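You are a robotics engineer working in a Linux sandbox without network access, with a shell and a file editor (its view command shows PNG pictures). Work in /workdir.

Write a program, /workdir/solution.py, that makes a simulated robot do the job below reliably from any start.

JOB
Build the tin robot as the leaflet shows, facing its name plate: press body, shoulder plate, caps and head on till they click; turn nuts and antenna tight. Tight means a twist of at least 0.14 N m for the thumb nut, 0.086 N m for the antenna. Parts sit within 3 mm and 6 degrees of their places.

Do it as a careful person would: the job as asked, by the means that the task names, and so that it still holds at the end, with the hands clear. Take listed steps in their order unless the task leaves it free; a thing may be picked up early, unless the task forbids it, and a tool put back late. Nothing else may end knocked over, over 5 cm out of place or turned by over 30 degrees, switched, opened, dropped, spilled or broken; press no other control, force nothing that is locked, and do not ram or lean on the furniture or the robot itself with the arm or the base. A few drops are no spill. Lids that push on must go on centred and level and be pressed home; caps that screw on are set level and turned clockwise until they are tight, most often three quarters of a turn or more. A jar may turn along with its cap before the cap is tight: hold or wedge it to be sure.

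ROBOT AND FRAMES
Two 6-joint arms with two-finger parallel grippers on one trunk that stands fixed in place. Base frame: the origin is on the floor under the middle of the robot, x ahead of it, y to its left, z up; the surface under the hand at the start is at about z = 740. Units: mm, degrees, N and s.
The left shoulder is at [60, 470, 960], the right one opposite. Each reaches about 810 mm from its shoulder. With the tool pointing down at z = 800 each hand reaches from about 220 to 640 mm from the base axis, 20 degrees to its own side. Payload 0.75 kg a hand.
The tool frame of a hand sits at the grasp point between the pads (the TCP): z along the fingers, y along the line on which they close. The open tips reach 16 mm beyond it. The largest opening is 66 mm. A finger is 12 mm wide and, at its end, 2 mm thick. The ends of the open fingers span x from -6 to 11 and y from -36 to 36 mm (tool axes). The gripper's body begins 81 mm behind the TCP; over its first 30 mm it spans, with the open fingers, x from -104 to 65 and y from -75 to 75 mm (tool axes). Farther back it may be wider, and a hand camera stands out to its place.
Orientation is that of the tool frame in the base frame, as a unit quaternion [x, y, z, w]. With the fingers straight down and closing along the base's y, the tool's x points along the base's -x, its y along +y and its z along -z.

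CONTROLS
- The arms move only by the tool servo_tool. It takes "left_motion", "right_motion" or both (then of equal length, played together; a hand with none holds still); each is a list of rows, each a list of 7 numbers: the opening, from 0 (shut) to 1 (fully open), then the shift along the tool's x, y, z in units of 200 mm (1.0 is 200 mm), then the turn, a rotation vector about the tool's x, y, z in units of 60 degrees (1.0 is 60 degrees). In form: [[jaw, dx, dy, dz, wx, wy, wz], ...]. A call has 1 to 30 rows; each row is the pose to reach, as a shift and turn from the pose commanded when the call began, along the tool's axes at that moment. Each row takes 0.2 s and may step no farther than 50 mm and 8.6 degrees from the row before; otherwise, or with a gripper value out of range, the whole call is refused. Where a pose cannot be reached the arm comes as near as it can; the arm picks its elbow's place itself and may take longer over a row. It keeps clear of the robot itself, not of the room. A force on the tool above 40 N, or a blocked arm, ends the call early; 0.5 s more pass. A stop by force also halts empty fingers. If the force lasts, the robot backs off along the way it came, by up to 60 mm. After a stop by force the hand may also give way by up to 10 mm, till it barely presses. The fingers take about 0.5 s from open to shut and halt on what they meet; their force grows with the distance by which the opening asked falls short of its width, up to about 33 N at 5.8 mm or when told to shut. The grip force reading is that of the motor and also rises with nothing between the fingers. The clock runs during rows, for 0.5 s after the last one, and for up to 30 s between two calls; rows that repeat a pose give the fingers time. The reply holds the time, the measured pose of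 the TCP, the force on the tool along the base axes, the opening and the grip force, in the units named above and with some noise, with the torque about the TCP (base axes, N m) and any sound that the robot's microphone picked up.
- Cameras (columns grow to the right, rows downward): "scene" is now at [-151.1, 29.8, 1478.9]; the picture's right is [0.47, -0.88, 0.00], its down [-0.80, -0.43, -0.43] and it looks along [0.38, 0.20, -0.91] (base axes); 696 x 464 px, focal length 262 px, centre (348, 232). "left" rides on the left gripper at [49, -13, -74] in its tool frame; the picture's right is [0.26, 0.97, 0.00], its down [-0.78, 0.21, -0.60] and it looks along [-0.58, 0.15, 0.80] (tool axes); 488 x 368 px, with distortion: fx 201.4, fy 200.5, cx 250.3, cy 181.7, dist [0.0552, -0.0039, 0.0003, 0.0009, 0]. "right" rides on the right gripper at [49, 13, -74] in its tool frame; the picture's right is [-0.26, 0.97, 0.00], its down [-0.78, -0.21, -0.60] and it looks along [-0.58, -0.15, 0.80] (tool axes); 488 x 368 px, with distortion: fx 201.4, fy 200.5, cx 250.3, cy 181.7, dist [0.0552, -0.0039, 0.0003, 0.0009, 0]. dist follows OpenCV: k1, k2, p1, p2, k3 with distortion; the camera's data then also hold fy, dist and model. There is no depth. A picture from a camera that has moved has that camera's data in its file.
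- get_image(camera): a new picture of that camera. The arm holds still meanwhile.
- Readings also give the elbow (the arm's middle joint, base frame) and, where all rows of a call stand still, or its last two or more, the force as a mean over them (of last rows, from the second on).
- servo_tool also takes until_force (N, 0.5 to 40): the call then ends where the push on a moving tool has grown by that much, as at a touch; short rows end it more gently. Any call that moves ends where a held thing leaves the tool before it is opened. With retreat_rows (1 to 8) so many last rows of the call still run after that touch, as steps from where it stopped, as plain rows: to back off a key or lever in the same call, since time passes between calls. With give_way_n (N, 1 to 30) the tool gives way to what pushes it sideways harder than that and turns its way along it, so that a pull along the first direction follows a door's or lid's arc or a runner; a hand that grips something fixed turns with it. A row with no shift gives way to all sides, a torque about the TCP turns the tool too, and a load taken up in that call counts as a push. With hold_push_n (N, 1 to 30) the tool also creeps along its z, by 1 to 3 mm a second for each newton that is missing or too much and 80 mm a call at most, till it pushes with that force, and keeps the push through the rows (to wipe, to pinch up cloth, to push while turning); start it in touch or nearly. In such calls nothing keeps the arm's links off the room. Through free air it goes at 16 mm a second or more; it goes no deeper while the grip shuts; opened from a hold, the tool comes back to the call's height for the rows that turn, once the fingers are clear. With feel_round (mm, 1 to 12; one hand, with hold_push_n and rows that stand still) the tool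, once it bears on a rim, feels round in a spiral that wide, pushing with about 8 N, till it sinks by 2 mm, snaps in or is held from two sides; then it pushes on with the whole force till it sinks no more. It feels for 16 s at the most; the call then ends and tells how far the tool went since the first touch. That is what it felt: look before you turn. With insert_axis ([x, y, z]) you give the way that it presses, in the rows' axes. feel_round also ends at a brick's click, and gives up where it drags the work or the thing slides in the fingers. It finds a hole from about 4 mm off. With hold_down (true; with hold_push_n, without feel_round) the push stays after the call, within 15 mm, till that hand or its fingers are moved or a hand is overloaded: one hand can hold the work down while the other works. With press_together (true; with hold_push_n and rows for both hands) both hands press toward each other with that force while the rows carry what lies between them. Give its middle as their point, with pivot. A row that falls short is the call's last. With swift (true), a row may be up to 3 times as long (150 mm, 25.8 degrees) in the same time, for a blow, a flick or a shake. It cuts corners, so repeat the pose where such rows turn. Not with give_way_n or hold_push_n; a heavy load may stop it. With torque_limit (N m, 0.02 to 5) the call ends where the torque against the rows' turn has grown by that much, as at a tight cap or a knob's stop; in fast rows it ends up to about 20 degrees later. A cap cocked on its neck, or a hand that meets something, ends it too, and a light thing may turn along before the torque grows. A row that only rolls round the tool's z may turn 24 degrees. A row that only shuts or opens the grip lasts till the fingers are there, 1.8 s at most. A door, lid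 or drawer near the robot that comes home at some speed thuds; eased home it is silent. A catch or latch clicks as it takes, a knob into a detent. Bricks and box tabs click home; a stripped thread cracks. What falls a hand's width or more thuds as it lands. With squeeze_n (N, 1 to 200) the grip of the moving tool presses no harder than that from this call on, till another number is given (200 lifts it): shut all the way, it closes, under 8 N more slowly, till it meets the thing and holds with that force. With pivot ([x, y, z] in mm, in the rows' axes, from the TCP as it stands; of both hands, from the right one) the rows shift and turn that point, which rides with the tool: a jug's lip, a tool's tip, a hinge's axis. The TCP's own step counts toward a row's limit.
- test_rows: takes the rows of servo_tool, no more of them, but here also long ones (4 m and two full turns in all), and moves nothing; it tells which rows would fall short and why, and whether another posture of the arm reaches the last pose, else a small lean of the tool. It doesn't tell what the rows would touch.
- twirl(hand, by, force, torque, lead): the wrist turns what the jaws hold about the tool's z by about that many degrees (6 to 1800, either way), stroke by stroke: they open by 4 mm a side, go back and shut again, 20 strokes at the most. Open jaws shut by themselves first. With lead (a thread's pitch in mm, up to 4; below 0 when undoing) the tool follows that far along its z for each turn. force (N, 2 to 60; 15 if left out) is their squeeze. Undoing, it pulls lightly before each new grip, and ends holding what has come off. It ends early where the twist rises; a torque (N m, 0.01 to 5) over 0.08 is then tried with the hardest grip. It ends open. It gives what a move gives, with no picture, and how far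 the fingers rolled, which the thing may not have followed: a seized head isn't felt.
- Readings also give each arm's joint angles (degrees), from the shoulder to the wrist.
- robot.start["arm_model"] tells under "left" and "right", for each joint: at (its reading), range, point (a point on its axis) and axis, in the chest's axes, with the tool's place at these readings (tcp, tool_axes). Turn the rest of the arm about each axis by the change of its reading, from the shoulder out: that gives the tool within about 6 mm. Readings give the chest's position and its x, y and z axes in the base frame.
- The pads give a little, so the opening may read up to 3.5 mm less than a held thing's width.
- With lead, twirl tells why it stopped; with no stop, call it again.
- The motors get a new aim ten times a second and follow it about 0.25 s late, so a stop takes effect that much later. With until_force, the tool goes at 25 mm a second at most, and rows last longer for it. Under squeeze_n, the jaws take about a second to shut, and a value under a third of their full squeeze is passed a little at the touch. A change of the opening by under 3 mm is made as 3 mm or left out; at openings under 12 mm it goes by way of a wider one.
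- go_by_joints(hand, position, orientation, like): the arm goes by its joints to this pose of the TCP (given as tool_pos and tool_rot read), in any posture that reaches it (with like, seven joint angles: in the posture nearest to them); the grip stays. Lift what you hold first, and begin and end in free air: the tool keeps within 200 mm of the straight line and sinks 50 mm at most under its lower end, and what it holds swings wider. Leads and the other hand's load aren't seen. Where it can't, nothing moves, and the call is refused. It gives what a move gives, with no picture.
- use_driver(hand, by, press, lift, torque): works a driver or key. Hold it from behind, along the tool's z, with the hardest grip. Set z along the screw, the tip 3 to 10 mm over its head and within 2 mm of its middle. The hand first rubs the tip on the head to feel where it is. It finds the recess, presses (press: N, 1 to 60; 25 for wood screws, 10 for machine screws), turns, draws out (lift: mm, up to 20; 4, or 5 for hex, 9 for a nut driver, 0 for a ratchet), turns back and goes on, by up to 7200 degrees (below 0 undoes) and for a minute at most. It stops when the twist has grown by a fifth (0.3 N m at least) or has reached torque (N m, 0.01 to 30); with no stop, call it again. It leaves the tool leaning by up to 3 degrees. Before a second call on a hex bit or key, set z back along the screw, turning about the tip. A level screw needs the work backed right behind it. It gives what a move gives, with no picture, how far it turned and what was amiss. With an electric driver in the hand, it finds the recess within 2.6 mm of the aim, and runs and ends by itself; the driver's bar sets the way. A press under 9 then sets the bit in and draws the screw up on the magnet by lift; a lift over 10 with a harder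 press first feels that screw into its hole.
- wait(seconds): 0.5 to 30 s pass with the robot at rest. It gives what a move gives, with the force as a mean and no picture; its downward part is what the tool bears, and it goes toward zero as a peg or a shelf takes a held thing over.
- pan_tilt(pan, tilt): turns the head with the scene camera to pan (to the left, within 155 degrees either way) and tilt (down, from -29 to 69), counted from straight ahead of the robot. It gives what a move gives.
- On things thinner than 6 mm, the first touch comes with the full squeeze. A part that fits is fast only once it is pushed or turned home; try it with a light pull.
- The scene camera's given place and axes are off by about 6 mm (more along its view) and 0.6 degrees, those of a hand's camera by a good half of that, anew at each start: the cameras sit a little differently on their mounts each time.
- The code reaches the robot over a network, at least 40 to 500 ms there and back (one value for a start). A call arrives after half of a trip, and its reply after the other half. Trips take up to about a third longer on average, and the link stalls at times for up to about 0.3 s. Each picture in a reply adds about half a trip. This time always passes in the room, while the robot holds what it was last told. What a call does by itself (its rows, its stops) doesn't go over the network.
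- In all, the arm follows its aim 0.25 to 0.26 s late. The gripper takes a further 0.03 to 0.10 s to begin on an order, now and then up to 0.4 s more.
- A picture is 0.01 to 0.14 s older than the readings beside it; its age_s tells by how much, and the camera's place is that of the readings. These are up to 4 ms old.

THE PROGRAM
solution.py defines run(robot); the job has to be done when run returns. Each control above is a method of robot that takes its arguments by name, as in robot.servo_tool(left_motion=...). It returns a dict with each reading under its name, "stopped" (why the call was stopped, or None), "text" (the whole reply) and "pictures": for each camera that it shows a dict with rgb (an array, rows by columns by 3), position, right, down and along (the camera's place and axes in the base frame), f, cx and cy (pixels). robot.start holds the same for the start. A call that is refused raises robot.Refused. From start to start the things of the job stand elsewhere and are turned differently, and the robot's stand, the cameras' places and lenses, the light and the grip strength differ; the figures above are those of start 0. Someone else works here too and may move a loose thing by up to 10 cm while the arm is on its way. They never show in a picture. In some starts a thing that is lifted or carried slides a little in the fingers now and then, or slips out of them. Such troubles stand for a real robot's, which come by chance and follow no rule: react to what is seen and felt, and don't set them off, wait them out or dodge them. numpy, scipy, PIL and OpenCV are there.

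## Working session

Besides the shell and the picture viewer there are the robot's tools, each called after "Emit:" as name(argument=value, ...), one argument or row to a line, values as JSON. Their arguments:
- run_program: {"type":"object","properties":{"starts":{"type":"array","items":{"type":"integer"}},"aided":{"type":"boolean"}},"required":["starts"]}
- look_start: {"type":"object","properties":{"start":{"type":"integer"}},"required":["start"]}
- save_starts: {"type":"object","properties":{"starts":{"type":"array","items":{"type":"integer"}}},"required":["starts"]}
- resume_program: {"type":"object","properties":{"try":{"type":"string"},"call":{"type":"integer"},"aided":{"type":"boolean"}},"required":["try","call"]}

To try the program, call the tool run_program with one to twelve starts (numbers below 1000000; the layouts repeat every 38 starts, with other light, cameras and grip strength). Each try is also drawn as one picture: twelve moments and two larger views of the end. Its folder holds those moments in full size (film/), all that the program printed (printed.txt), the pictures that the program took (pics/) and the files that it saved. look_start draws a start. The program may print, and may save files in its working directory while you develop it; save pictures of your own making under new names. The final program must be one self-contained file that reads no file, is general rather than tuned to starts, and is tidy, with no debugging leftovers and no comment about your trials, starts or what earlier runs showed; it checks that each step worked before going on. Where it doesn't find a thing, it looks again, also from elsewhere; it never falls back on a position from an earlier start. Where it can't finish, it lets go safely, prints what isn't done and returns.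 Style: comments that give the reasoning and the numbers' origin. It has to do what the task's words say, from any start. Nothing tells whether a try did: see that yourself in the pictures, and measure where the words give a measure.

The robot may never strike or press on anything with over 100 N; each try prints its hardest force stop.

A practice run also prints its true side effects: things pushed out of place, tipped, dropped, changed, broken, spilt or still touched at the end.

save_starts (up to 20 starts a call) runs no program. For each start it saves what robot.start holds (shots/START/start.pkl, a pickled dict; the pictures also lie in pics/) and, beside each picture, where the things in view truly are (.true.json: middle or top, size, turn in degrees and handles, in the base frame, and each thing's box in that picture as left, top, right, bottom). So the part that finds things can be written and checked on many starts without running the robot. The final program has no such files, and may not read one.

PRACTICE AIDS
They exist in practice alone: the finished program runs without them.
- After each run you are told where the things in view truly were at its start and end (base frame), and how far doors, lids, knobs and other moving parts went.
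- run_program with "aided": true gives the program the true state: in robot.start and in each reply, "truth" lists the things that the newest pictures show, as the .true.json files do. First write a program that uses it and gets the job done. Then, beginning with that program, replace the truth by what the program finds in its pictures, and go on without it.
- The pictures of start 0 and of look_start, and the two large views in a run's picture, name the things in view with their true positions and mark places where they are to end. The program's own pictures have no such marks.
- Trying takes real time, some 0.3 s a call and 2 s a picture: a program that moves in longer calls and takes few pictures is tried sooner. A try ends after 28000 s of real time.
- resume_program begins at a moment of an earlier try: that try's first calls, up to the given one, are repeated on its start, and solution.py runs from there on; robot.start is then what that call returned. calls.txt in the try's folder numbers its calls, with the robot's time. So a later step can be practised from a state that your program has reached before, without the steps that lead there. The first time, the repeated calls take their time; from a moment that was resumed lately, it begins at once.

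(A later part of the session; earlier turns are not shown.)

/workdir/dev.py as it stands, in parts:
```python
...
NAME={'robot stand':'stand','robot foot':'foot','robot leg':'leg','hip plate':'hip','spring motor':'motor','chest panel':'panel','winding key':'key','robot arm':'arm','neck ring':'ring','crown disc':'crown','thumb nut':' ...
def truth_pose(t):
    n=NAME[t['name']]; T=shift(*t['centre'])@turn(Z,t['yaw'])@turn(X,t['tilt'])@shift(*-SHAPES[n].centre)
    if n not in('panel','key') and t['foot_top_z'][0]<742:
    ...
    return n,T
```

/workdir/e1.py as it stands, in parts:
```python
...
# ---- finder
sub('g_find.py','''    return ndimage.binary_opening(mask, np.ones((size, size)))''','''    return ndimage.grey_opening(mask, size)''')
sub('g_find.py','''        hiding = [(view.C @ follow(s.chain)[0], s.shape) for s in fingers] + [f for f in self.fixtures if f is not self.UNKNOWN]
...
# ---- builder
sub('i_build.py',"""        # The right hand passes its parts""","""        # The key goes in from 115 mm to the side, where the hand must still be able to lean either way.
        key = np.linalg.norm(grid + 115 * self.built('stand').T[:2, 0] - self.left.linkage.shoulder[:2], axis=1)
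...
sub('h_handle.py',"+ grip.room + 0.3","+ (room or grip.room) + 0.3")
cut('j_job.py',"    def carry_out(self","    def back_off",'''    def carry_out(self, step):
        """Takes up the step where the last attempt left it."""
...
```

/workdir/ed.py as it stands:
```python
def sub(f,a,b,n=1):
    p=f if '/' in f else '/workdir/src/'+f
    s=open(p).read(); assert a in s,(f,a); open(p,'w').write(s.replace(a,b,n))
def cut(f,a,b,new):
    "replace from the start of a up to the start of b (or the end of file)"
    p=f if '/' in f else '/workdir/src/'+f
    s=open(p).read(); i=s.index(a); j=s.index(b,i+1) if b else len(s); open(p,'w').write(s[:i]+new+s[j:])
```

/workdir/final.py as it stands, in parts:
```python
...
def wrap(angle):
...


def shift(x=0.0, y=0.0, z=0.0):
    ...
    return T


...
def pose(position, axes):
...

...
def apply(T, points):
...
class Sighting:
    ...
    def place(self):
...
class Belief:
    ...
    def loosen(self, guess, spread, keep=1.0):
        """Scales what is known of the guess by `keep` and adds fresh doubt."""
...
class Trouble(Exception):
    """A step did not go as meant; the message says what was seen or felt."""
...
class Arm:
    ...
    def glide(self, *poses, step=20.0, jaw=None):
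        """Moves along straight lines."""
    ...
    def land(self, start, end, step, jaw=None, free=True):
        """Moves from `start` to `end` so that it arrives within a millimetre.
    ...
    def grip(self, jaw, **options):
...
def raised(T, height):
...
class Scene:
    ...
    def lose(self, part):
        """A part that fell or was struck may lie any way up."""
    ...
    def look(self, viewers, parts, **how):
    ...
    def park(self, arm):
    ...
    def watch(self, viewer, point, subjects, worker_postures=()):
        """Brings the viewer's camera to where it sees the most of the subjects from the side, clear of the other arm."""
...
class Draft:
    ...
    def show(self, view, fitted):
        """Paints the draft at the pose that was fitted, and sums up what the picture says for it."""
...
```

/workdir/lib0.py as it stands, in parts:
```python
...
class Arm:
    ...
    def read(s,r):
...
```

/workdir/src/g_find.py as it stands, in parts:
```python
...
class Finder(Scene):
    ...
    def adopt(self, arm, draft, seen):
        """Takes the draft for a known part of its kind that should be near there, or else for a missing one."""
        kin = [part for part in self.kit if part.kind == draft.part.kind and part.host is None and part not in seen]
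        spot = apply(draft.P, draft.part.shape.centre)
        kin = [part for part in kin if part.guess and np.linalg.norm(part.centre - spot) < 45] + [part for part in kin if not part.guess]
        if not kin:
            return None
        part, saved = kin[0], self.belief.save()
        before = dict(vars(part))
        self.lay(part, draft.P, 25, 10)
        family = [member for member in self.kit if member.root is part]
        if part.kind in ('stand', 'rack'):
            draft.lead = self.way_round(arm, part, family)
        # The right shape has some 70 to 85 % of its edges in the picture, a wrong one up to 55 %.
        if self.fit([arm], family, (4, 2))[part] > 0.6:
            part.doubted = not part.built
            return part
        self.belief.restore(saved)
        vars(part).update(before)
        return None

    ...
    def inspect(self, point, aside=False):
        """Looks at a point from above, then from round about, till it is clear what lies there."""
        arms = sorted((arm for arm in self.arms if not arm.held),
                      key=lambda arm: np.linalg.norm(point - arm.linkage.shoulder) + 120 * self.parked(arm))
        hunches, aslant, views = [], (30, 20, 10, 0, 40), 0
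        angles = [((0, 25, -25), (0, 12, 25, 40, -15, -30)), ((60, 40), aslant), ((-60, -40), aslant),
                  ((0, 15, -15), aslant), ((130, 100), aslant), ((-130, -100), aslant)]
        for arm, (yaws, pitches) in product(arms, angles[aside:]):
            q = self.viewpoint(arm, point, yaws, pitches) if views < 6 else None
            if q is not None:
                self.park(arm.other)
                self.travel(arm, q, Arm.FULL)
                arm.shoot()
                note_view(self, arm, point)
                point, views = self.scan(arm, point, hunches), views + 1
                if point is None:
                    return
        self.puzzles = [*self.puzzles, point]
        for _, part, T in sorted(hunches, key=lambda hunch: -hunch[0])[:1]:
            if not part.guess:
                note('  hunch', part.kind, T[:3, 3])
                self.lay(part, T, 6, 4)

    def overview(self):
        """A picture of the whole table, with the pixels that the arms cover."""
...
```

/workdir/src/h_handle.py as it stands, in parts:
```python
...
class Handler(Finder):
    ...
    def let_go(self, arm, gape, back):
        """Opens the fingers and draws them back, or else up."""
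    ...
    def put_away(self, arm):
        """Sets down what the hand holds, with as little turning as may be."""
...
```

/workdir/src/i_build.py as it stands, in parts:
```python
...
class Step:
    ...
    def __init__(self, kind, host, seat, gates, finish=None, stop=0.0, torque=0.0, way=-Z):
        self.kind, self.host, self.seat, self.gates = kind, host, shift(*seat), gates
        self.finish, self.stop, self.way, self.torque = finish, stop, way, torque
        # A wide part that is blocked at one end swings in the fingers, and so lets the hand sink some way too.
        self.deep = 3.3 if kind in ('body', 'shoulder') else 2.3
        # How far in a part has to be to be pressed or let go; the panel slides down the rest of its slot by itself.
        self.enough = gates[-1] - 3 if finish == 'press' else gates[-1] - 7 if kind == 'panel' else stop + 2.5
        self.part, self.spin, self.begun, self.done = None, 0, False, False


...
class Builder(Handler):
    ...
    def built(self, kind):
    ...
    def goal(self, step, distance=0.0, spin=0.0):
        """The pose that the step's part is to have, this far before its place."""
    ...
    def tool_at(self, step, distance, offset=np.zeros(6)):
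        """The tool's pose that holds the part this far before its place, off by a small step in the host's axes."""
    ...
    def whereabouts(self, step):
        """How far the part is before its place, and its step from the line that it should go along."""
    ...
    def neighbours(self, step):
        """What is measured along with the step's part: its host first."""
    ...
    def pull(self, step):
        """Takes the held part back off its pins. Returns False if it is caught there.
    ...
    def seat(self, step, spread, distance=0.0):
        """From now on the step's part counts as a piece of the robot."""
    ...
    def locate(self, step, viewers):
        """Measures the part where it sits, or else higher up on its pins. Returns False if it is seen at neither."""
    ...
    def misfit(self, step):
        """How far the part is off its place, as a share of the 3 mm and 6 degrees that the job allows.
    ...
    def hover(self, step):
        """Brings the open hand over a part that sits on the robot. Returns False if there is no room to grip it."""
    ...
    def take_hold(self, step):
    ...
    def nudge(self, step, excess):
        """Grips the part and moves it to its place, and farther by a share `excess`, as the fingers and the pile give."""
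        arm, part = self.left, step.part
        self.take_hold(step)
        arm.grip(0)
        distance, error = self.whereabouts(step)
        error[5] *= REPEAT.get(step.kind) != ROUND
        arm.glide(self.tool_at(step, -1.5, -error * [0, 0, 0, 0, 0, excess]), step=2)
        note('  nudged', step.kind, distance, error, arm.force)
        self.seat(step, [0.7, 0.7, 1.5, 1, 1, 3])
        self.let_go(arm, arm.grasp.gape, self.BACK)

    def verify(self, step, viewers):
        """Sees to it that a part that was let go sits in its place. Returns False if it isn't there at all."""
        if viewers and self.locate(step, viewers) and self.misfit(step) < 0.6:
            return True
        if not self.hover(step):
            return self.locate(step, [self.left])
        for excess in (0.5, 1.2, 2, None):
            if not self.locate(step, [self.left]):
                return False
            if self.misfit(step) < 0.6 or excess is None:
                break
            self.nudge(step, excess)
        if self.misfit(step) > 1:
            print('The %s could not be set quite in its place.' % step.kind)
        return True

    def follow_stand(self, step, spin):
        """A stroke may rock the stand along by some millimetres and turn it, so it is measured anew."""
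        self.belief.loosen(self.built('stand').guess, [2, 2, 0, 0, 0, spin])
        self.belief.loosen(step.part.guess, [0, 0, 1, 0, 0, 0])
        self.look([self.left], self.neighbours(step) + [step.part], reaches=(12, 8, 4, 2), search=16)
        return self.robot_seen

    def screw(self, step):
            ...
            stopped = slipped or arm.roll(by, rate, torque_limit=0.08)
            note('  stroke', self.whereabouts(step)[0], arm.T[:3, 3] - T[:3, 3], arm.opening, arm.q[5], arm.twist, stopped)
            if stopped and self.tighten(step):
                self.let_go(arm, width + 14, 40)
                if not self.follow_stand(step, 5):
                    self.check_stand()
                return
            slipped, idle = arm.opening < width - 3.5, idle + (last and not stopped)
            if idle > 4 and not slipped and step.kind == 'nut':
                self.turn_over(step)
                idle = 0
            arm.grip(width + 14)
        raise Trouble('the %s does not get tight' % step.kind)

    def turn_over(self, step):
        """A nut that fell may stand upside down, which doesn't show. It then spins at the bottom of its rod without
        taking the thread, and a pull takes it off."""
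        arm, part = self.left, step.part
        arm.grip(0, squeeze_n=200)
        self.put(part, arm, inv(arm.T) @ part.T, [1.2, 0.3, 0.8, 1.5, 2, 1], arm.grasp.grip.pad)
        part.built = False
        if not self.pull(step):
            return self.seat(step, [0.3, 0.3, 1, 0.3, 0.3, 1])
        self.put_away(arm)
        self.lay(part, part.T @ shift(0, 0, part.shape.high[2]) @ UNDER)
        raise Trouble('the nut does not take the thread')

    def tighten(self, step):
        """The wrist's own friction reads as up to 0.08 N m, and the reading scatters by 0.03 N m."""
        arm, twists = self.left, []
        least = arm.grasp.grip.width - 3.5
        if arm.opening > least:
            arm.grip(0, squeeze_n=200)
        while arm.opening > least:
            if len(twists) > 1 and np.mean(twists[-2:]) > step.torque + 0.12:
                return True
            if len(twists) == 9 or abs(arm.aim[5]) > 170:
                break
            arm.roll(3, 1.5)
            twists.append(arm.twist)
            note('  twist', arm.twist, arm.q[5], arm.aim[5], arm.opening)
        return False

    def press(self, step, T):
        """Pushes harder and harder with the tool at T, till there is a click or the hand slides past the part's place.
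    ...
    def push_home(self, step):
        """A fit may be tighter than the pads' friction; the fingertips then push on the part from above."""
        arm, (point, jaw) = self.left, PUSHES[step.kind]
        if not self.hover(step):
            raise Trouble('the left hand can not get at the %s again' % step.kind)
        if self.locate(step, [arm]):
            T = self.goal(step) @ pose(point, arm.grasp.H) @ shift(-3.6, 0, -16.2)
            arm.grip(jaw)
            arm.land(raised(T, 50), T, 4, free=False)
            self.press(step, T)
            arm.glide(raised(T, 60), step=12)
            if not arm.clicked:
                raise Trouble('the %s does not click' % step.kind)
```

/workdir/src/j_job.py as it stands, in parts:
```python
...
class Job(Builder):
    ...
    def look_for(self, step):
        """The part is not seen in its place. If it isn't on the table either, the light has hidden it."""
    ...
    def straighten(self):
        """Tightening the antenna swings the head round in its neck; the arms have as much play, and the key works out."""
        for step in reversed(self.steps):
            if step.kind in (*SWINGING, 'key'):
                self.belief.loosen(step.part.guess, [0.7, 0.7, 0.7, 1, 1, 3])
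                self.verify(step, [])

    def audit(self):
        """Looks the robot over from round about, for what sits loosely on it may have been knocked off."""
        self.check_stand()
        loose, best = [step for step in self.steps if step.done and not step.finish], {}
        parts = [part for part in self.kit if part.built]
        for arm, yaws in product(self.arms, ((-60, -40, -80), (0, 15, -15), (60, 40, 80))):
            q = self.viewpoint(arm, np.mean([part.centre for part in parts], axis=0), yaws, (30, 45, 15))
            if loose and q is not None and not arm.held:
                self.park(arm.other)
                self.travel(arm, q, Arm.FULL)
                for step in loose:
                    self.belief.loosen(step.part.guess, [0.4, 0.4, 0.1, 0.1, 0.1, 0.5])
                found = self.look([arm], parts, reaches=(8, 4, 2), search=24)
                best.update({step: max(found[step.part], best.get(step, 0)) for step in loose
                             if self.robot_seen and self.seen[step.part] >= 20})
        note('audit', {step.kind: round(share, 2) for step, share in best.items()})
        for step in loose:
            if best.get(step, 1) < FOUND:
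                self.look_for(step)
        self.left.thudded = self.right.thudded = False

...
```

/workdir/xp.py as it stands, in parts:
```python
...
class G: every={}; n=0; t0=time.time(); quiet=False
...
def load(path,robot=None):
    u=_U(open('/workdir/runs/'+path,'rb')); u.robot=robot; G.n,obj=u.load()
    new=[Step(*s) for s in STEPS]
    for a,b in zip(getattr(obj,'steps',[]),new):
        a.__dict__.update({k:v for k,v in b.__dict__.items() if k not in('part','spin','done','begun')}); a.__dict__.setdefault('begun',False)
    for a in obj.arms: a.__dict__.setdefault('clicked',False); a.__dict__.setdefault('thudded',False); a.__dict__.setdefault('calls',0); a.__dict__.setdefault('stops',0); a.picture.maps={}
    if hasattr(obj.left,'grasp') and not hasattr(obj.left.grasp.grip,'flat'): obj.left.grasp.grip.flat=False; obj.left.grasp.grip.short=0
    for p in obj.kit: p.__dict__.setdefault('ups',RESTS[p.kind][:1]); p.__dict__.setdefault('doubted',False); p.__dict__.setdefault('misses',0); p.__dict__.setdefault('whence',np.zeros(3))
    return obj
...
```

```bash
cd /workdir; python - <<'E'
from ed import *
sub('g_find.py',"""        self.lay(part, draft.P, 25, 10)
        family""","""        self.lay(part, draft.P, 25, 10)
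        part.ups = draft.part.ups if part is not draft.part else before['ups']      # A later view may still overrule this one.
        family""")
E
sed -i 's/part.ups = draft.part.ups if part is not draft.part else before\[.ups.\]  *# A later/part.ups = ups      # A later/' src/g_find.py
python - <<'E'
import sys; sys.path.insert(0,'/workdir')
from ed import *
sub('g_find.py',"before = dict(vars(part))\n","before, ups = dict(vars(part)), draft.part.ups\n")
sub('g_find.py',"""                self.lay(part, T, 6, 4)
""","""                self.lay(part, T, 6, 4)
                part.ups = RESTS[part.kind]
""")
E
grep -n "ups" src/g_find.py; cat fin.py; grep -n -i "key" runs/068_start61/out.txt | grep -v -e ' blob ' -e '    fit' | cut -c1-200 | tail -30; cat src/e_arm.py
```

```text
170:        ways = {(part.kind, *(up.round(1) + 0)): (part, up) for part in self.kit if part.host is None for up in part.ups}
183:            if (sum(other.rest is draft.rest for other in best) < 4 and len(best) < 12 + 3 * len(draft.part.ups)
264:        before, ups = dict(vars(part)), draft.part.ups
266:        part.ups = ups      # A later view may still overrule this one.
324:                part.ups = RESTS[part.kind]
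from xp import *
def check(d):
    "errors of the built robot from final.json: worst part by distance and by angle"
    F=json.load(open(d+'/final.json')); st=[truth_pose(t)[1] for t in F if t['name']=='robot stand']
    if not st: return 'no stand'
    st=st[0]; places={'stand':st}; out=[]
    for k,h,seat,*_ in STEPS:
        G_=places[k]=places[h]@shift(*seat); c=apply(G_,SHAPES[k].centre)
        C=[t for t in F if NAME.get(t['name'])==k]
        if not C: out.append((k,None,None,None)); continue
        t=min(C,key=lambda t:np.linalg.norm(t['centre']-c)); e=(t['centre']-c)@st[:3,:3]; rep=REPEAT.get(k,360)
        a=0 if rep==ROUND else wrap((t['yaw']-heading(st[:3,0]))*360/rep)*rep/360
        out.append((k,e,a,t['tilt']))
    return out
if __name__=='__main__':
  for d in sys.argv[2:]:
    o=check(d)
    print(d[-11:].strip('/'),o if isinstance(o,str) else ' | '.join('%s unseen'%k if e is None else '%s %s y%d t%d'%(k,e.round(1),a,t) for k,e,a,t in o if e is None or np.linalg.norm(e)>float(sys.argv[1]) or abs(a)>2.5 or t>2.5))
534:479 move key left [2. 0. 4.] 0 0 0 [570.56 285.78 763.86] False
540:486 CHECKPOINT held key real 1436
619:511 placed key 0.68 -0.19 [ 0.    0.43 -2.5   0.2   0.3  -0.82]
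620:512 CHECKPOINT done key real 1560
1108:944 audit {'foot': np.float64(0.77), 'hip': np.float64(0.8), 'arm': np.float64(0.69), 'crown': np.float64(0.86), 'key': np.float64(0.6), 'leg': np.float64(0.81)}
1119:962 placed key 0.82 4.89 [ 0.    0.84 -2.85  0.05  0.94  0.46]
1120:965   nudged key 4.89 [ 0.    0.84 -2.85  0.05  0.94  0.46] [  7.2 -12.   -3.5]
1122:968 placed key 0.72 0.39 [ 0.    1.36 -0.1   0.15  0.06  3.12]


# ---------------------------------------------------------------------------
# Moving an arm. Targets are true poses of the tool; the commands lead them by
# the joints' sag and friction.
# ---------------------------------------------------------------------------

class Trouble(Exception):
    """A step did not go as meant; the message says what was seen or felt."""


def floats(values):
    return np.asarray(values, float).tolist()


def finger_balls():
    """Balls (x, y, z, radius) that fill the finger on the tool's +y side, with its pad at y = 0."""
    balls = []
    for z in (15.2, 12, 8, 3, -4, -13, -24, -37, -52, -70):
        t = min((16.2 - z) / 71.2, 1)
        inner, outer = 6.8 * t, 1.8 + 29.2 * t
        r = (outer - inner) / 2
        balls += [(x, inner + r, z, r) for x in np.linspace(-1.3 - 24.7 * t + r, 8.6 + 16 * t - r, 3)]
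    return np.array(balls)


FINGER_BALLS = finger_balls()
# The rail, the large camera, the small camera and the motors, each about 5 mm over size.
PALM_BALLS = np.array([(x, y, -99, 24) for x in (-16, 16) for y in (-55, -28, 0, 28, 55)]
                      + [(-80, 0, -112, 36), (-48, 0, -128, 30), (52, -11, -84, 20), (52, 11, -84, 20),
                         (0, 0, -138, 42), (0, 0, -178, 42)], float)


def hand_balls(opening):
    finger = FINGER_BALLS + [0, opening / 2, 0, 0]
    return np.r_[finger, finger * [1, -1, 1, 1], PALM_BALLS]


def moved(T, balls):
    return np.c_[apply(T, balls[:, :3]), balls[:, 3]]


class Arm:
    ROW_SHIFT, ROW_TURN = 48.0, 8.2     # Just under what servo_tool allows a row.
    FULL, GIRTH = 66.0, 45.0            # The largest opening, and the radius of the arm's links.
    # Degrees that each joint gives for 1 N m, from the torque that is read against the joints' lag.
    GIVE = np.array([0.17, 0.135, 0.14, 0.7, 0.7, 4.0])

    def __init__(self, robot, side, belief):
        self.robot, self.side, self.belief = robot, side, belief
        self.linkage = Linkage(robot.start, side)
        self.tool = belief.add(TrueTool(self.linkage), TrueTool.SPREAD)
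        self.take(robot.start)
        self.picture = Picture(robot.start['pictures'][side])
        self.told_mount = inv(self.linkage.tool(self.q)) @ self.picture.read
        self.mount = belief.add(Guess(self.told_mount), [2.5, 2.5, 4, 0.3, 0.3, 0.3])
        self.first_axes, self.offset_sums = self.read[:3, :3], np.c_[0.25 * np.eye(3), np.zeros(3)]
        self.jaw, self.held, self.other = self.FULL, None, None
        self.bias, self.calls, self.stops = np.zeros(6), 0, 0
        self.clicked = self.thudded = False
        self.lose_aim()

    @property
    def q(self):
        return self.tool.q

    @property
    def T(self):
        return self.tool.link()[0]

    def refine(self, q, read):
        """The joints are read to 0.1 degree, nearly 1 mm at the hand; the tool's pose tells them ten times finer."""
        T, slopes = self.linkage.slopes(q)
        q = q + np.linalg.solve(slopes.T @ slopes + 0.1 * np.eye(6), slopes.T @ to_step(inv(T) @ read))
        if self.q is not None:
            keep = np.r_[np.ones(18), np.full(6, math.exp(-np.abs(q - self.q).sum() / 150 - 0.002))]
            self.tool.value = self.tool.value * keep
            self.belief.loosen(self.tool, TrueTool.SPREAD * np.sqrt(1 - keep ** 2), keep)
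        self.tool.q = q

    def take(self, reply):
        """Takes over the readings of a reply."""
        own = {key[len(self.side) + 1:]: value for key, value in reply.items() if key.startswith(self.side + '_')}
        self.read = pose(own['tool_pos'], Rotation.from_quat(own['tool_rot']).as_matrix())
        self.refine(np.delete(own['joint angles'], 2), self.read)
        self.opening, self.grip_force = own['opening'], own['gripper_force']
        self.force = np.array(own.get('mean force', own['contact_force']), float)
        self.twist = -self.T[:3, 2] @ own['ft_torque']      # Positive where something resists a clockwise roll.

    def call(self, control, **arguments):
        try:
            reply = getattr(self.robot, control)(**arguments)
        except self.robot.Refused as refusal:
            raise Trouble('%s was refused: %s' % (control, refusal))
        self.take(reply)
        self.other.take(reply)
        self.listen(reply)
        self.stopped = reply['stopped'] or next((key for key in reply if 'out of reach' in key), None)

    def listen(self, reply):
        sounds = reply['text'].partition('heard')[2]
        if 'snap' in sounds or 'click' in sounds:
            self.clicked = self.other.clicked = True
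        if 'thud' in sounds:
            self.thudded = self.other.thudded = True

    def shoot(self):
        """Takes a picture. The arm may have crept on since the last reply, which the camera's given place tells.

        That place and the tool's reading differ by a steady offset of about 1 mm along the base's axes. The mount
        hides it in the hand's first attitude; in others it shows, and is worked out by least squares."""
        reply = self.robot.get_image(camera=self.side)
        self.listen(reply)
        self.picture = Picture(reply['pictures'][self.side], self.picture.table_tint)
        told = self.picture.read @ inv(self.told_mount)
        shown = np.eye(3) - told[:3, :3] @ self.first_axes.T
        self.offset_sums += shown.T @ np.c_[shown, (told - self.read)[:3, 3]]
        offset = np.linalg.solve(self.offset_sums[:, :3], self.offset_sums[:, 3])
        self.refine(self.q, shift(*-shown @ offset) @ told)
        return self.picture

    def balls(self, q=None, opening=None):
        """Balls that fill the arm; those of the fingers come first."""
        q = self.q if q is None else q
        T, _, points = self.linkage.frames(q + self.tool.value[:6])
        links = np.r_[np.linspace(points[3], points[2], 7), np.linspace(points[2], points[1], 5)[1:3]]
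        return np.r_[moved(self.tool.at(q)[0], hand_balls(self.opening if opening is None else opening)),
                     np.c_[links, np.full(len(links), self.GIRTH)]]

    def posture(self, T, near=None, spare=4.0):
        """The readings for a true pose, or None. The wrist stays bent one way, clear of its dead point,
        and the elbow keeps 16 degrees of bend; `spare` degrees are left to the joints' limits."""
        found = [q for q in self.tool.readings(T, spare) if q[4] > 4 + 2 * spare and abs(q[3]) < 110
                 and q[2] - self.linkage.kink > 8 + 2 * spare]
        return found[0] if found and (near is None or np.abs(found[0] - near).max() < 60) else None

    def line(self, poses, step, near):
        """Readings along straight lines through true poses, `step` mm apart."""
        path = [near]
        for A, B in zip([poses[0]] + poses, poses):
            span = to_step(inv(A) @ B)
            n = math.ceil(max(np.linalg.norm(span[:3]) / step, np.linalg.norm(span[3:]) / min(6, 1 + step / 3), 1))
            for k in range(1, n + 1):
                path.append(self.posture(blend(A, B, k / n), path[-1], 0.5))
                if path[-1] is None:
                    raise Trouble('a straight move is out of reach of the %s arm' % self.side)
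        return path[1:]

    def command(self, q, lean):
        """The command that brings the joints to rest at q, when they come from the sides that `lean` tells."""
        sag, drag = self.linkage.sag_and_drag(q)
        return q - sag + lean * drag - self.bias

    def lose_aim(self):
        """After a call that set its own course, the command is taken to be where the arm would rest."""
        self.lean, self.sure = np.zeros(6), False
        self.aim = self.command(self.q, self.lean)

    def regain_aim(self):
        """Rows count from the last command, which a move by the joints makes known again. In free air only."""
        T = self.linkage.tool(self.aim)
        with suppress(Trouble):     # Near the other arm it may be refused; the rows then count from a guess.
            self.call('go_by_joints', hand=self.side, position=floats(T[:3, 3]), like=floats(np.insert(self.aim, 2, 0)),
                      orientation=floats(Rotation.from_matrix(T[:3, :3]).as_quat()))
            self.sure, self.calls = not self.stopped, 0

    def split(self, aims):
        """Puts in as many commands as it takes to keep each step within the limits of a row."""
        out, last = [], self.aim
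        for aim in aims:
            n = 1
            while True:
                between = np.linspace(last, aim, n + 1)
                poses = [self.linkage.tool(q) for q in between]
                steps = np.array([to_step(inv(A) @ B) for A, B in zip(poses, poses[1:])])
                excess = max(np.linalg.norm(steps[:, :3], axis=1).max() / self.ROW_SHIFT,
                             np.linalg.norm(steps[:, 3:], axis=1).max() / self.ROW_TURN)
                if excess <= 1:
                    break
                n = max(n + 1, int(n * excess))
            out += list(between[1:])
            last = aim
        return out

    def play(self, aims, jaw=None, **options):
        """Sends rows through these commands, with the opening in mm. Any early end is a Trouble."""
        self.jaw = self.jaw if jaw is None else min(jaw, self.FULL)
        aims = self.split(aims)
        while aims:
            start = inv(self.linkage.tool(self.aim))
            steps = np.array([to_step(start @ self.linkage.tool(aim)) for aim in aims[:30]])
            # A rotation vector wraps round at 180 degrees, so a call ends before that.
            steps = steps[np.logical_and.accumulate(np.linalg.norm(steps[:, 3:], axis=1) < 170)]
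            rows = np.c_[np.full(len(steps), self.jaw / self.FULL), steps / np.repeat([200, 60], 3)]
            self.call('servo_tool', **{self.side + '_motion': floats(rows)}, **options)
            self.aim, aims, self.calls = aims[len(rows) - 1], aims[len(rows):], self.calls + 1
            if self.stopped:
                self.lose_aim()
                self.stops += 1
                raise Trouble('the %s arm was stopped: %s' % (self.side, self.stopped))

    def lead(self, path, last):
        """The commands that draw the joints along a path of readings; a joint that hardly moves keeps its lean."""
        aims = []
        for q in path:
            moving = np.abs(q - last) > 0.15
            self.lean, last = np.where(moving, np.sign(q - last), self.lean), np.where(moving, q, last)
            aims.append(self.command(q, self.lean))
        return aims

    def glide(self, *poses, step=20.0, jaw=None):
        """Moves along straight lines."""
        self.play(self.lead(self.line([self.T, *poses], step, self.q)[1:], self.q), jaw)

    def land(self, start, end, step, jaw=None, free=True):
        """Moves from `start` to `end` so that it arrives within a millimetre.

        A joint stops anywhere within its band of friction, unless it is drawn there from a known side.
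        So every joint is first wound back beyond that band. A landing in free air also teaches the bias."""
        path = self.line([start, end], step, self.q)
        travel = path[-1] - path[0]
        self.lean = np.where(np.abs(travel) > [0.5, 0.1, 0.1, 0.5, 0.5, 0.5], np.sign(travel), [1, 1, 1, 1, 0, 1])
        back = self.command(path[0], -self.lean) - self.lean * np.maximum(0.3 - 0.3 * np.abs(travel), 0)
        self.play([back, back] + [self.command(q, self.lean) for q in path[1:]], jaw)
        if free and self.sure:
            self.bias += 0.3 * np.clip(self.q - path[-1], -0.4, 0.4)

    def bend(self, force):
        """What to add to the command for the tool to push with this force (N, base axes) and in no other way."""
        T, axes, points = self.linkage.frames(self.q)
        return self.GIVE * (np.cross(axes, T[:3, 3] - points) @ force) / 1000

    def grip(self, jaw, **options):
        self.play([self.aim], jaw, **options)

    def roll(self, by, rate, **options):
        """Turns the wrist alone, clockwise by so many degrees, `rate` to a row. Returns whether it was stopped."""
        count = max(math.ceil(abs(by) / rate), 1)
        rows = [[self.jaw / self.FULL, 0, 0, 0, 0, 0, float(by * k / count / 60)] for k in range(1, count + 1)]
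        self.call('servo_tool', **{self.side + '_motion': rows}, **options)
        self.aim = self.aim + [0, 0, 0, 0, 0, by * self.linkage.sign]
        if self.stopped:
            self.lose_aim()
        return bool(self.stopped)
```

```bash
cd /workdir; cat > t.py <<'E'
from xp import *
import glob,re
G.quiet=True
d=sys.argv[1]
last=None
for f in sorted(glob.glob('runs/%s/ck_*.pkl'%d),key=lambda f:int(re.findall(r'ck_(\d+)',f)[0])):
    n=int(re.findall(r'ck_(\d+)',f)[0])
    sc=load(f[5:])
    if not sc.steps[9].done: continue
    tr=sc.truth or []
    k=[t for t in tr if NAME.get(t['name'])=='key']; b=[t for t in tr if NAME.get(t['name'])=='body']; m=[t for t in tr if NAME.get(t['name'])=='motor']
    if k and b:
        B=truth_pose(b[0])[1]
        print(n,sum(s.done for s in sc.steps),apply(inv(B),np.array(k[0]['centre'])).round(1),k[0]['tilt'],round(wrap(k[0]['yaw']-b[0]['yaw']),1), m and apply(inv(B),np.array(m[0]['centre'])).round(1), m and m[0]['tilt'])
F=json.load(open('runs/%s/final.json'%d)); B=truth_pose([t for t in F if NAME.get(t['name'])=='body'][0])[1]
print('end',[(apply(inv(B),np.array(t['centre'])).round(1),t['tilt']) for t in F if NAME.get(t['name'])=='key'], SHAPES['key'].centre+[57.4,3.8,47.3])
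E
for s in 61 57 60 64 66 3018; do echo $s; python t.py 068_start$s; done; sed -n 1100,1135p runs/068_start61/out.txt | cut -c1-200
```

```text
61
512 10 [35.9  4.9 46. ] 3 0.0 [-0.1  4.  46. ] 0
520 10 [35.9  4.9 46. ] 3 0.0 [-0.1  4.  46. ] 0
539 11 [35.9  4.9 46. ] 3 0.0 [-0.1  4.  46. ] 0
561 11 [35.9  4.9 46. ] 3 0.0 [-0.1  4.  46. ] 0
580 12 [35.9  4.9 46. ] 3 0.0 [-0.1  4.  46. ] 0
603 12 [42.   4.5 46. ] 4 0.0 [] []
621 13 [42.   4.5 46. ] 4 0.0 [] []
643 13 [42.   4.5 46. ] 4 0.0 [] []
660 14 [42.   4.5 46. ] 4 0.0 [] []
682 14 [42.   4.5 46. ] 4 0.0 [] []
700 15 [42.   4.5 46. ] 4 0.0 [] []
722 15 [42.   4.5 46. ] 4 0.0 [] []
740 16 [42.   4.5 46. ] 4 0.0 [] []
748 16 [42.   4.5 46. ] 4 0.0 [] []
764 17 [42.   4.5 46. ] 4 0.0 [] []
799 17 [42.   4.5 46. ] 4 0.0 [] []
818 18 [42.   4.5 46. ] 4 0.0 [] []
840 18 [42.   4.5 46. ] 4 0.0 [] []
856 19 [42.   4.5 46. ] 4 0.0 [] []
878 19 [42.   4.5 46. ] 4 0.0 [] []
928 20 [41.9  4.2 46. ] 4 1.0 [] []
971 20 [38.8  5.7 46. ] 3 2.0 [] []
end [(array([38.8,  5.7, 46. ]), 3)] [36.4  3.8 47.3]
57
546 10 [36.4  4.5 46. ] 3 0.0 [-0.3  3.6 46. ] 0
554 10 [36.4  4.5 46. ] 3 0.0 [-0.3  3.6 46. ] 0
573 11 [36.4  4.5 46. ] 3 0.0 [-0.3  3.6 46. ] 0
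581 11 [36.4  4.5 46. ] 3 0.0 [-0.3  3.6 46. ] 0
605 12 [35.6  4.9 46. ] 3 0.0 [-1.1  4.1 46. ] 0
627 12 [35.6  4.9 46. ] 3 0.0 [] []
643 13 [35.6  4.9 46. ] 3 0.0 [] []
660 13 [35.6  4.9 46. ] 3 0.0 [] []
668 13 [35.6  4.9 46. ] 3 0.0 [] []
685 14 [35.6  4.9 46. ] 3 0.0 [] []
729 15 [35.6  4.9 46. ] 3 0.0 [] []
776 16 [35.6  4.9 46. ] 3 0.0 [] []
815 17 [35.6  4.9 46. ] 3 0.0 [] []
848 17 [35.6  4.9 46. ] 3 0.0 [] []
868 18 [35.6  4.9 46. ] 3 0.0 [] []
906 19 [35.6  4.9 46. ] 3 0.0 [] []
928 19 [35.6  4.9 46. ] 3 0.0 [] []
990 20 [36.8  4.8 46. ] 3 0.0 [] []
1012 20 [36.8  4.8 46. ] 3 0.0 [] []
1014 20 [36.8  4.8 46. ] 3 0.0 [] []
1016 20 [36.8  4.8 46. ] 3 0.0 [] []
1018 20 [36.8  4.8 46. ] 3 0.0 [] []
1020 20 [36.8  4.8 46. ] 3 0.0 [] []
1022 20 [36.8  4.8 46. ] 3 0.0 [] []
1025 20 [36.8  4.8 46. ] 3 0.0 [] []
1027 20 [36.8  4.8 46. ] 3 0.0 [] []
1030 20 [36.8  4.8 46. ] 3 0.0 [] []
1032 20 [36.8  4.8 46. ] 3 0.0 [] []
1034 20 [36.8  4.8 46. ] 3 0.0 [] []
1036 20 [36.8  4.8 46. ] 3 0.0 [] []
1038 20 [36.8  4.8 46. ] 3 0.0 [] []
1040 20 [36.8  4.8 46. ] 3 0.0 [] []
1042 20 [36.8  4.8 46. ] 3 0.0 [] []
1044 20 [36.8  4.8 46. ] 3 0.0 [] []
1047 20 [36.8  4.8 46. ] 3 0.0 [] []
1049 20 [36.8  4.8 46. ] 3 0.0 [] []
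1051 20 [36.8  4.8 46. ] 3 0.0 [] []
1053 20 [36.8  4.8 46. ] 3 0.0 [] []
1055 20 [36.8  4.8 46. ] 3 0.0 [] []
1057 20 [36.8  4.8 46. ] 3 0.0 [] []
1059 20 [36.8  4.8 46. ] 3 0.0 [] []
1061 20 [36.8  4.8 46. ] 3 0.0 [] []
1063 20 [36.8  4.8 46. ] 3 0.0 [] []
1065 20 [36.8  4.8 46. ] 3 0.0 [] []
1068 20 [36.8  4.8 46. ] 3 0.0 [] []
1071 20 [36.8  4.8 46. ] 3 0.0 [] []
1073 20 [36.8  4.8 46. ] 3 0.0 [] []
1075 20 [36.8  4.8 46. ] 3 0.0 [] []
1077 20 [36.8  4.8 46. ] 3 0.0 [] []
1079 20 [36.8  4.8 46. ] 3 0.0 [] []
1081 20 [36.8  4.8 46. ] 3 0.0 [] []
1083 20 [36.8  4.8 46. ] 3 0.0 [] []
1085 20 [36.8  4.8 46. ] 3 0.0 [] []
1102 20 [36.8  4.8 46. ] 3 0.0 [] []
end [(array([36.8,  4.8, 46. ]), 3)] [36.4  3.8 47.3]
60
524 10 [35.2  3.3 46. ] 3 -1.0 [-0.9  4.3 46. ] 0
532 10 [35.2  3.3 46. ] 3 -1.0 [-0.9  4.3 46. ] 0
552 11 [35.2  3.3 46. ] 3 -1.0 [-0.9  4.3 46. ] 0
574 11 [35.2  3.3 46. ] 3 -1.0 [-0.9  4.3 46. ] 0
598 12 [35.2  3.3 46. ] 3 -1.0 [-0.9  4.3 46. ] 0
636 13 [35.2  3.3 46. ] 3 -1.0 [] []
681 14 [35.9  4.  46. ] 3 -1.0 [] []
722 15 [35.9  4.  46. ] 3 -1.0 [] []
764 16 [35.9  4.  46. ] 3 -1.0 [] []
802 17 [35.9  4.  46. ] 3 -1.0 [] []
843 18 [35.9  4.  46. ] 3 -1.0 [] []
880 19 [35.9  4.  46. ] 3 -1.0 [] []
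957 20 [35.9  4.  46. ] 3 -1.0 [] []
991 20 [35.9  4.  46. ] 3 -1.0 [] []
end [(array([35.9,  4. , 46. ]), 3)] [36.4  3.8 47.3]
64
559 10 [35.8  3.2 46. ] 3 0.0 [-0.4  3.6 46. ] 0
568 10 [35.8  3.2 46. ] 3 0.0 [-0.4  3.6 46. ] 0
587 11 [35.8  3.2 46. ] 3 0.0 [-0.4  3.6 46. ] 0
595 11 [35.8  3.2 46. ] 3 0.0 [-0.4  3.6 46. ] 0
615 12 [35.8  3.2 46. ] 3 0.0 [-0.4  3.6 46. ] 0
636 12 [35.8  3.2 46. ] 3 0.0 [] []
655 13 [35.8  3.2 46. ] 3 0.0 [] []
676 13 [35.8  3.2 46. ] 3 0.0 [] []
693 14 [35.8  3.2 46. ] 3 0.0 [] []
714 14 [35.8  3.2 46. ] 3 0.0 [] []
735 15 [35.8  3.2 46. ] 3 0.0 [] []
756 15 [35.8  3.2 46. ] 3 0.0 [] []
775 16 [35.8  3.2 46. ] 3 0.0 [] []
796 16 [35.8  3.2 46. ] 3 0.0 [] []
814 17 [35.8  3.2 46. ] 3 0.0 [] []
835 17 [35.8  3.2 46. ] 3 0.0 [] []
857 18 [35.8  3.2 46. ] 3 0.0 [] []
879 18 [35.8  3.2 46. ] 3 0.0 [] []
897 19 [35.8  3.2 46. ] 3 0.0 [] []
918 19 [35.8  3.2 46. ] 3 0.0 [] []
961 20 [35.8  3.2 46. ] 3 0.0 [] []
996 20 [35.8  3.2 46. ] 3 0.0 [] []
end [(array([35.8,  3.2, 46. ]), 3)] [36.4  3.8 47.3]
66
528 10 [36.   2.5 46. ] 3 0.0 [-0.1  3.  46. ] 0
537 10 [36.   2.5 46. ] 3 0.0 [-0.1  3.  46. ] 0
556 11 [36.   2.5 46. ] 3 0.0 [-0.1  3.  46. ] 0
579 11 [36.   2.5 46. ] 3 0.0 [-0.1  3.  46. ] 0
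599 12 [35.9  3.5 46. ] 3 0.0 [-0.1  3.  46. ] 0
677 14 [35.9  3.5 46. ] 3 0.0 [] []
728 15 [35.9  3.5 46. ] 3 0.0 [] []
767 16 [35.9  3.5 46. ] 3 0.0 [] []
858 18 [35.9  3.5 46. ] 3 0.0 [] []
1014 20 [36.9  3.6 46. ] 3 0.0 [] []
end [(array([36.9,  3.6, 46. ]), 3)] [36.4  3.8 47.3]
3018
594 10 [35.9  4.3 46. ] 3 0.0 [-0.5  4.2 46. ] 0
602 10 [35.9  4.3 46. ] 3 0.0 [-0.5  4.2 46. ] 0
621 11 [35.9  4.3 46. ] 3 0.0 [ 0.3  3.6 46. ] 0
628 11 [35.9  4.3 46. ] 3 0.0 [ 0.3  3.6 46. ] 0
639 11 [35.9  4.3 46. ] 3 0.0 [ 0.3  3.6 46. ] 0
641 11 [35.9  4.3 46. ] 3 0.0 [ 0.3  3.6 46. ] 0
647 11 [35.9  4.3 46. ] 3 0.0 [ 0.3  3.6 46. ] 0
667 12 [35.9  4.3 46. ] 3 0.0 [ 0.3  3.6 46. ] 0
675 12 [35.9  4.3 46. ] 3 0.0 [] []
692 13 [35.9  4.3 46. ] 3 0.0 [] []
741 14 [36.5  5.1 46. ] 3 0.0 [] []
749 14 [36.5  5.1 46. ] 3 0.0 [] []
773 15 [36.5  5.1 46. ] 3 0.0 [] []
821 16 [36.5  5.1 46. ] 3 0.0 [] []
863 17 [36.5  5.1 46. ] 3 0.0 [] []
906 18 [36.5  5.1 46. ] 3 0.0 [] []
914 18 [36.5  5.1 46. ] 3 0.0 [] []
931 19 [36.5  5.1 46. ] 3 0.0 [] []
1011 20 [36.5  5.1 46. ] 3 0.0 [] []
1045 20 [36.7  3.7 46. ] 3 0.0 [] []
end [(array([36.7,  3.7, 46. ]), 3)] [36.4  3.8 47.3]
928    truth [[1.7, 8.7, 220.2, 2.7, 1.6, 62.0]]
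930     fit l stand 0.78/85 foot 0.69/95 foot 0.74/84 leg 0.37/7 leg 0.47/8 hip 0.73/47 nut 0.00/0 nut 0.00/0 body 0.82/58 motor 0.00/0 key 0.00/0 panel 0.00/0 shoulder 0.75/65 arm 0.53/21 arm 0.63/38
932     fit l stand 0.70/37 foot 0.80/50 foot 0.00/0 leg 0.00/0 leg 0.74/10 hip 0.80/34 nut 0.00/0 nut 0.00/0 body 0.80/20 motor 0.00/0 key 0.00/0 panel 0.00/0 shoulder 0.73/80 arm 0.62/10 arm 0.64/70
934     fit l stand 0.84/29 foot 0.76/32 foot 0.77/75 leg 0.39/5 leg 0.00/0 hip 0.80/26 nut 0.00/0 nut 0.00/0 body 0.84/30 motor 0.00/0 key 0.00/0 panel 0.00/0 shoulder 0.79/68 arm 0.62/36 arm 0.62/49
936     fit l stand 0.81/43 foot 0.74/86 foot 0.73/54 leg 0.27/5 leg 0.38/6 hip 0.75/28 nut 0.00/0 nut 0.00/0 body 0.85/31 motor 0.00/0 key 0.34/23 panel 0.00/0 shoulder 0.74/69 arm 0.69/47 arm 0.46/3
940     fit r stand 0.84/35 foot 0.71/79 foot 0.60/65 leg 0.67/8 leg 0.79/9 hip 0.80/47 nut 0.00/0 nut 0.00/0 body 0.84/35 motor 0.00/0 key 0.60/27 panel 0.00/0 shoulder 0.75/49 arm 0.67/23 arm 0.58/2
942     fit r stand 0.81/29 foot 0.46/44 foot 0.61/76 leg 0.71/7 leg 0.00/0 hip 0.76/28 nut 0.00/0 nut 0.00/0 body 0.83/24 motor 0.00/0 key 0.53/32 panel 0.00/0 shoulder 0.77/56 arm 0.68/44 arm 0.69/1
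944     fit r stand 0.73/25 foot 0.47/6 foot 0.74/61 leg 0.81/21 leg 0.00/0 hip 0.73/30 nut 0.00/0 nut 0.00/0 body 0.82/26 motor 0.00/0 key 0.56/48 panel 0.00/0 shoulder 0.80/47 arm 0.69/50 arm 0.47/5
944 audit {'foot': np.float64(0.77), 'hip': np.float64(0.8), 'arm': np.float64(0.69), 'crown': np.float64(0.86), 'key': np.float64(0.6), 'leg': np.float64(0.81)}
948     fit l head 0.74/113 shoulder 0.81/74 stand 0.86/32 hip 0.00/0 body 0.00/0 motor 0.00/0 key 0.00/0 panel 0.00/0 arm 0.68/15 arm 0.69/41 cap 0.85/40 cap 0.85/14 ring 0.00/0 crown 0.74/41 jump 3.
948 placed head 0.74 1.17 [-0.29  0.15  0.   -0.75  1.88 -2.89]
951   nudged head 1.17 [-0.29  0.15  0.   -0.75  1.88 -2.89] [ 3.9 -3.8  0.2]
954     fit l head 0.72/110 shoulder 0.82/74 stand 0.84/33 hip 0.00/0 body 0.00/0 motor 0.00/0 key 0.00/0 panel 0.00/0 arm 0.70/14 arm 0.69/45 cap 0.84/36 cap 0.79/12 ring 0.00/0 crown 0.77/40 jump 1.
954 placed head 0.72 0.74 [-0.14  0.05  0.   -0.09 -0.03  0.74]
957     fit l arm 0.63/49 shoulder 0.78/119 stand 0.84/32 hip 0.00/0 body 0.73/21 motor 0.00/0 key 0.66/9 panel 0.00/0 cap 0.84/38 ring 0.00/0 head 0.65/111 jump 1.8
957 placed arm 0.63 0.45 [-0.88 -0.64  0.    1.3  -0.51  0.04]
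960     fit l arm 0.65/52 shoulder 0.79/94 stand 0.76/21 hip 0.73/51 body 0.85/63 motor 0.00/0 panel 0.00/0 cap 0.81/31 ring 0.49/7 head 0.80/64 jump 1.9
960 placed arm 0.65 0.42 [ 0.65 -0.48  0.    1.32  0.04  0.22]
962     fit l key 0.82/15 body 0.00/0 stand 0.68/29 hip 0.00/0 nut 0.00/0 motor 0.00/0 panel 0.00/0 shoulder 0.75/117 arm 0.62/100 cap 0.83/58 jump 1.7
962 placed key 0.82 4.89 [ 0.    0.84 -2.85  0.05  0.94  0.46]
965   nudged key 4.89 [ 0.    0.84 -2.85  0.05  0.94  0.46] [  7.2 -12.   -3.5]
968     fit l key 0.72/11 body 0.00/0 stand 0.68/26 hip 0.00/0 nut 0.00/0 motor 0.00/0 panel 0.00/0 shoulder 0.73/115 arm 0.65/97 cap 0.84/52 jump 3.7
968 placed key 0.72 0.39 [ 0.    1.36 -0.1   0.15  0.06  3.12]
971 CHECKPOINT end real 2988
```

```bash
cd /workdir; python - <<'E'
from ed import *
cut('i_build.py','    def verify(self, step, viewers):','    def follow_stand(self','''    def measure(self, step):
        """Locates a part on the robot with the left camera. The key is viewed from the side, as only its rim shows from above."""
        if step.kind == 'key':
            self.park(self.right)
            self.watch(self.left, step.part.centre, [step.part, self.built(step.host)])
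            self.belief.loosen(step.part.guess, [3, 0, 0, 0, 0, 0])
        else:
            self.hover(step)
        return self.locate(step, [self.left])

    def verify(self, step, viewers):
        """Sees to it that a part that was let go sits in its place. Returns False if it isn't there at all."""
        if viewers and self.locate(step, viewers) and self.misfit(step) < 0.6:
            return True
        excess, before = -0.2, 0.0
        for nudges in range(5):
            if not self.measure(step):
                return False
            if self.misfit(step) < 0.6 or nudges == 4 or not self.hover(step):
                break
            if step.kind == 'key':
                self.look([self.left], self.neighbours(step), reaches=(8, 4, 2))
            # The excess grows while the part stays turned the same way, and is dropped once it has overshot.
            angle = self.whereabouts(step)[1][5]
            excess, before = (excess + 0.7) * (angle * before >= 0), angle
            self.nudge(step, excess)
        if self.misfit(step) > 1:
            print('The %s could not be set quite in its place.' % step.kind)
        return True

    def take_off(self, step):
        """Pulls at a part that doesn't seem to get fast. Returns whether it came off; it is then set down on the table."""
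        arm, part = self.left, step.part
        arm.grip(0, squeeze_n=200)
        self.put(part, arm, inv(arm.T) @ part.T, [1.2, 0.3, 0.8, 1.5, 2, 1], arm.grasp.grip.pad)
        part.built = False
        if not self.pull(step):
            self.seat(step, [0.3, 0.3, 1, 0.3, 0.3, 1])
            return False
        self.put_away(arm)
        return True

''')
cut('i_build.py','    def turn_over(self, step):','    def tighten(self','')
sub('i_build.py','''            if idle > 4 and not slipped and step.kind == 'nut':
                self.turn_over(step)
                idle = 0
''','''            if idle > 4 and not slipped and step.kind == 'nut':
                # A nut that fell may stand upside down, which doesn't show. It then spins without taking the thread.
                if self.take_off(step):
                    self.lay(step.part, step.part.T @ shift(0, 0, step.part.shape.high[2]) @ UNDER)
                    raise Trouble('the nut does not take the thread')
                idle = 0
''')
cut('i_build.py','''        if self.locate(step, [arm]):
            T = self.goal(step) @ pose(point''',None,'''        if not self.locate(step, [arm]):
            return
        step.pushes += 1
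        if step.pushes % 3:
            T = self.goal(step) @ pose(point, arm.grasp.H) @ shift(-3.6, 0, -16.2)
            arm.grip(jaw)
            arm.land(raised(T, 50), T, 4, free=False)
            self.press(step, T)
            arm.glide(raised(T, 60), step=12)
            if not arm.clicked:
                raise Trouble('the %s does not click' % step.kind)
        else:
            # Either its click was missed, or it is not the way round that it seemed to be. A pull tells which.
            self.take_hold(step)
            if self.take_off(step):
                self.lose(step.part)
                raise Trouble('the %s does not take hold' % step.kind)
            self.let_go(arm, arm.grasp.gape, self.BACK)
''') if False else None
s=open('src/i_build.py').read(); k=s.index('''        if self.locate(step, [arm]):
            T = self.goal(step) @ pose(point''')
s=s[:k]+'''        if not self.locate(step, [arm]):
            return
        step.pushes += 1
        if step.pushes % 3:
            T = self.goal(step) @ pose(point, arm.grasp.H) @ shift(-3.6, 0, -16.2)
            arm.grip(jaw)
            arm.land(raised(T, 50), T, 4, free=False)
            self.press(step, T)
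            arm.glide(raised(T, 60), step=12)
            if not arm.clicked:
                raise Trouble('the %s does not click' % step.kind)
        else:
            # Either its click was missed, or it is not the way round that it seemed to be. A pull tells which.
            self.take_hold(step)
            if self.take_off(step):
                self.lose(step.part)
                raise Trouble('the %s does not take hold' % step.kind)
            self.let_go(arm, arm.grasp.gape, self.BACK)
'''
open('src/i_build.py','w').write(s)
sub('i_build.py',"self.part, self.spin, self.begun, self.done = None, 0, False, False","self.part, self.spin, self.pushes, self.begun, self.done = None, 0, 0, False, False")
sub('j_job.py',"""                self.verify(step, [])

    def audit""","""                if not self.verify(step, []) and not step.finish:
                    self.look_for(step)

    def audit""")
sub('j_job.py',"""            if best.get(step, 1) < FOUND:
""","""            if not (self.verify(step, []) if step.kind == 'key' else best.get(step, 1) > FOUND):
""")
sub('i_build.py',"""        arm.glide(self.tool_at(step, -1.5, -error * [0, 0, 0, 0, 0, excess]), step=2)
""","""        arm.glide(self.tool_at(step, -1.5 - 0.5 * max(distance, 0), -error * [0, 0, 0, 0, 0, excess]), step=2)
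""")
E
cat ed.py; grep -n "pushes" xp.py; sed -i "s/if k not in('part','spin','done','begun')/if k not in('part','spin','done','begun') and (k!='pushes' or k not in a.__dict__)/" xp.py; grep -n "turn_over\|does not take" runs/068_start3018/out.txt | head; grep -n -e HOOK -e TROUBLE -e stroke runs/068_start3018/out.txt | cut -c1-170 | head -40
```

```text
def sub(f,a,b,n=1):
    p=f if '/' in f else '/workdir/src/'+f
    s=open(p).read(); assert a in s,(f,a); open(p,'w').write(s.replace(a,b,n))
def cut(f,a,b,new):
    "replace from the start of a up to the start of b (or the end of file)"
    p=f if '/' in f else '/workdir/src/'+f
    s=open(p).read(); i=s.index(a); j=s.index(b,i+1) if b else len(s); open(p,'w').write(s[:i]+new+s[j:])
225:160 CHECKPOINT TROUBLE the stand is not where it was real 404
358:314 HOOK nut flipped in the model
362:318 CHECKPOINT TROUBLE no hand can get at the nut real 818
381:349   stroke 6.08 [ 0.84  0.57 -1.02] 17.80 -134.61 0.06 False
383:355   stroke 5.37 [1.72 0.51 0.16] 18.50 -134.65 0.12 False
385:361   stroke 5.04 [ 1.4   0.53 -1.05] 17.80 -134.59 0.15 False
387:367   stroke 4.33 [-0.54 -0.32  0.  ] 18.90 -135.24 0.11 False
389:373   stroke 3.38 [ 0.84 -0.15 -0.79] 17.80 -135.01 0.11 False
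391:379   stroke 2.41 [ 1.36  0.37 -0.5 ] 18.20 -134.89 0.10 False
393:385   stroke 1.74 [-1.63 -1.56 -1.42] 18.90 -105.19 0.09 False
396:391   stroke 1.13 [ 1.8  -0.91 -0.71] 17.80 30.28 -0.17 True
430:431   stroke 6.43 [ 0.84 -0.03 -0.6 ] 17.80 -135.16 0.07 False
432:437   stroke 6.02 [ 0.58 -0.25 -1.89] 18.90 -134.87 0.08 False
434:443   stroke 5.03 [ 0.11 -0.68 -0.88] 17.80 -134.81 0.09 False
436:449   stroke 4.36 [ 0.09  0.02 -0.44] 17.80 -134.65 0.07 False
438:455   stroke 3.49 [-0.89 -0.5  -0.46] 18.90 -134.27 0.14 False
440:461   stroke 2.65 [ 1.54  0.58 -1.1 ] 17.80 -135.30 0.08 False
442:467   stroke 1.63 [ 1.02 -1.4  -1.16] 18.90 -104.23 0.14 False
445:473   stroke 0.79 [ 1.17 -2.52  0.82] 17.80 -21.07 -0.23 True
600:628 CHECKPOINT TROUBLE the left arm was stopped: stopped in row 4 (left hand): the held thing left the tool; the commanded pose is now the measured one real 1835
915:987   stroke 2.64 [-0.05 -0.78 -0.71] 15.70 -135.13 0.12 False
917:993   stroke 2.78 [ 0.79 -0.4   0.06] 16.40 -134.54 0.09 False
919:999   stroke 2.61 [ 0.09  0.6  -0.47] 17.10 -134.70 0.07 False
922:1005   stroke 1.56 [ 1.3  -0.8   0.96] 16.10 -37.25 -0.19 True
```

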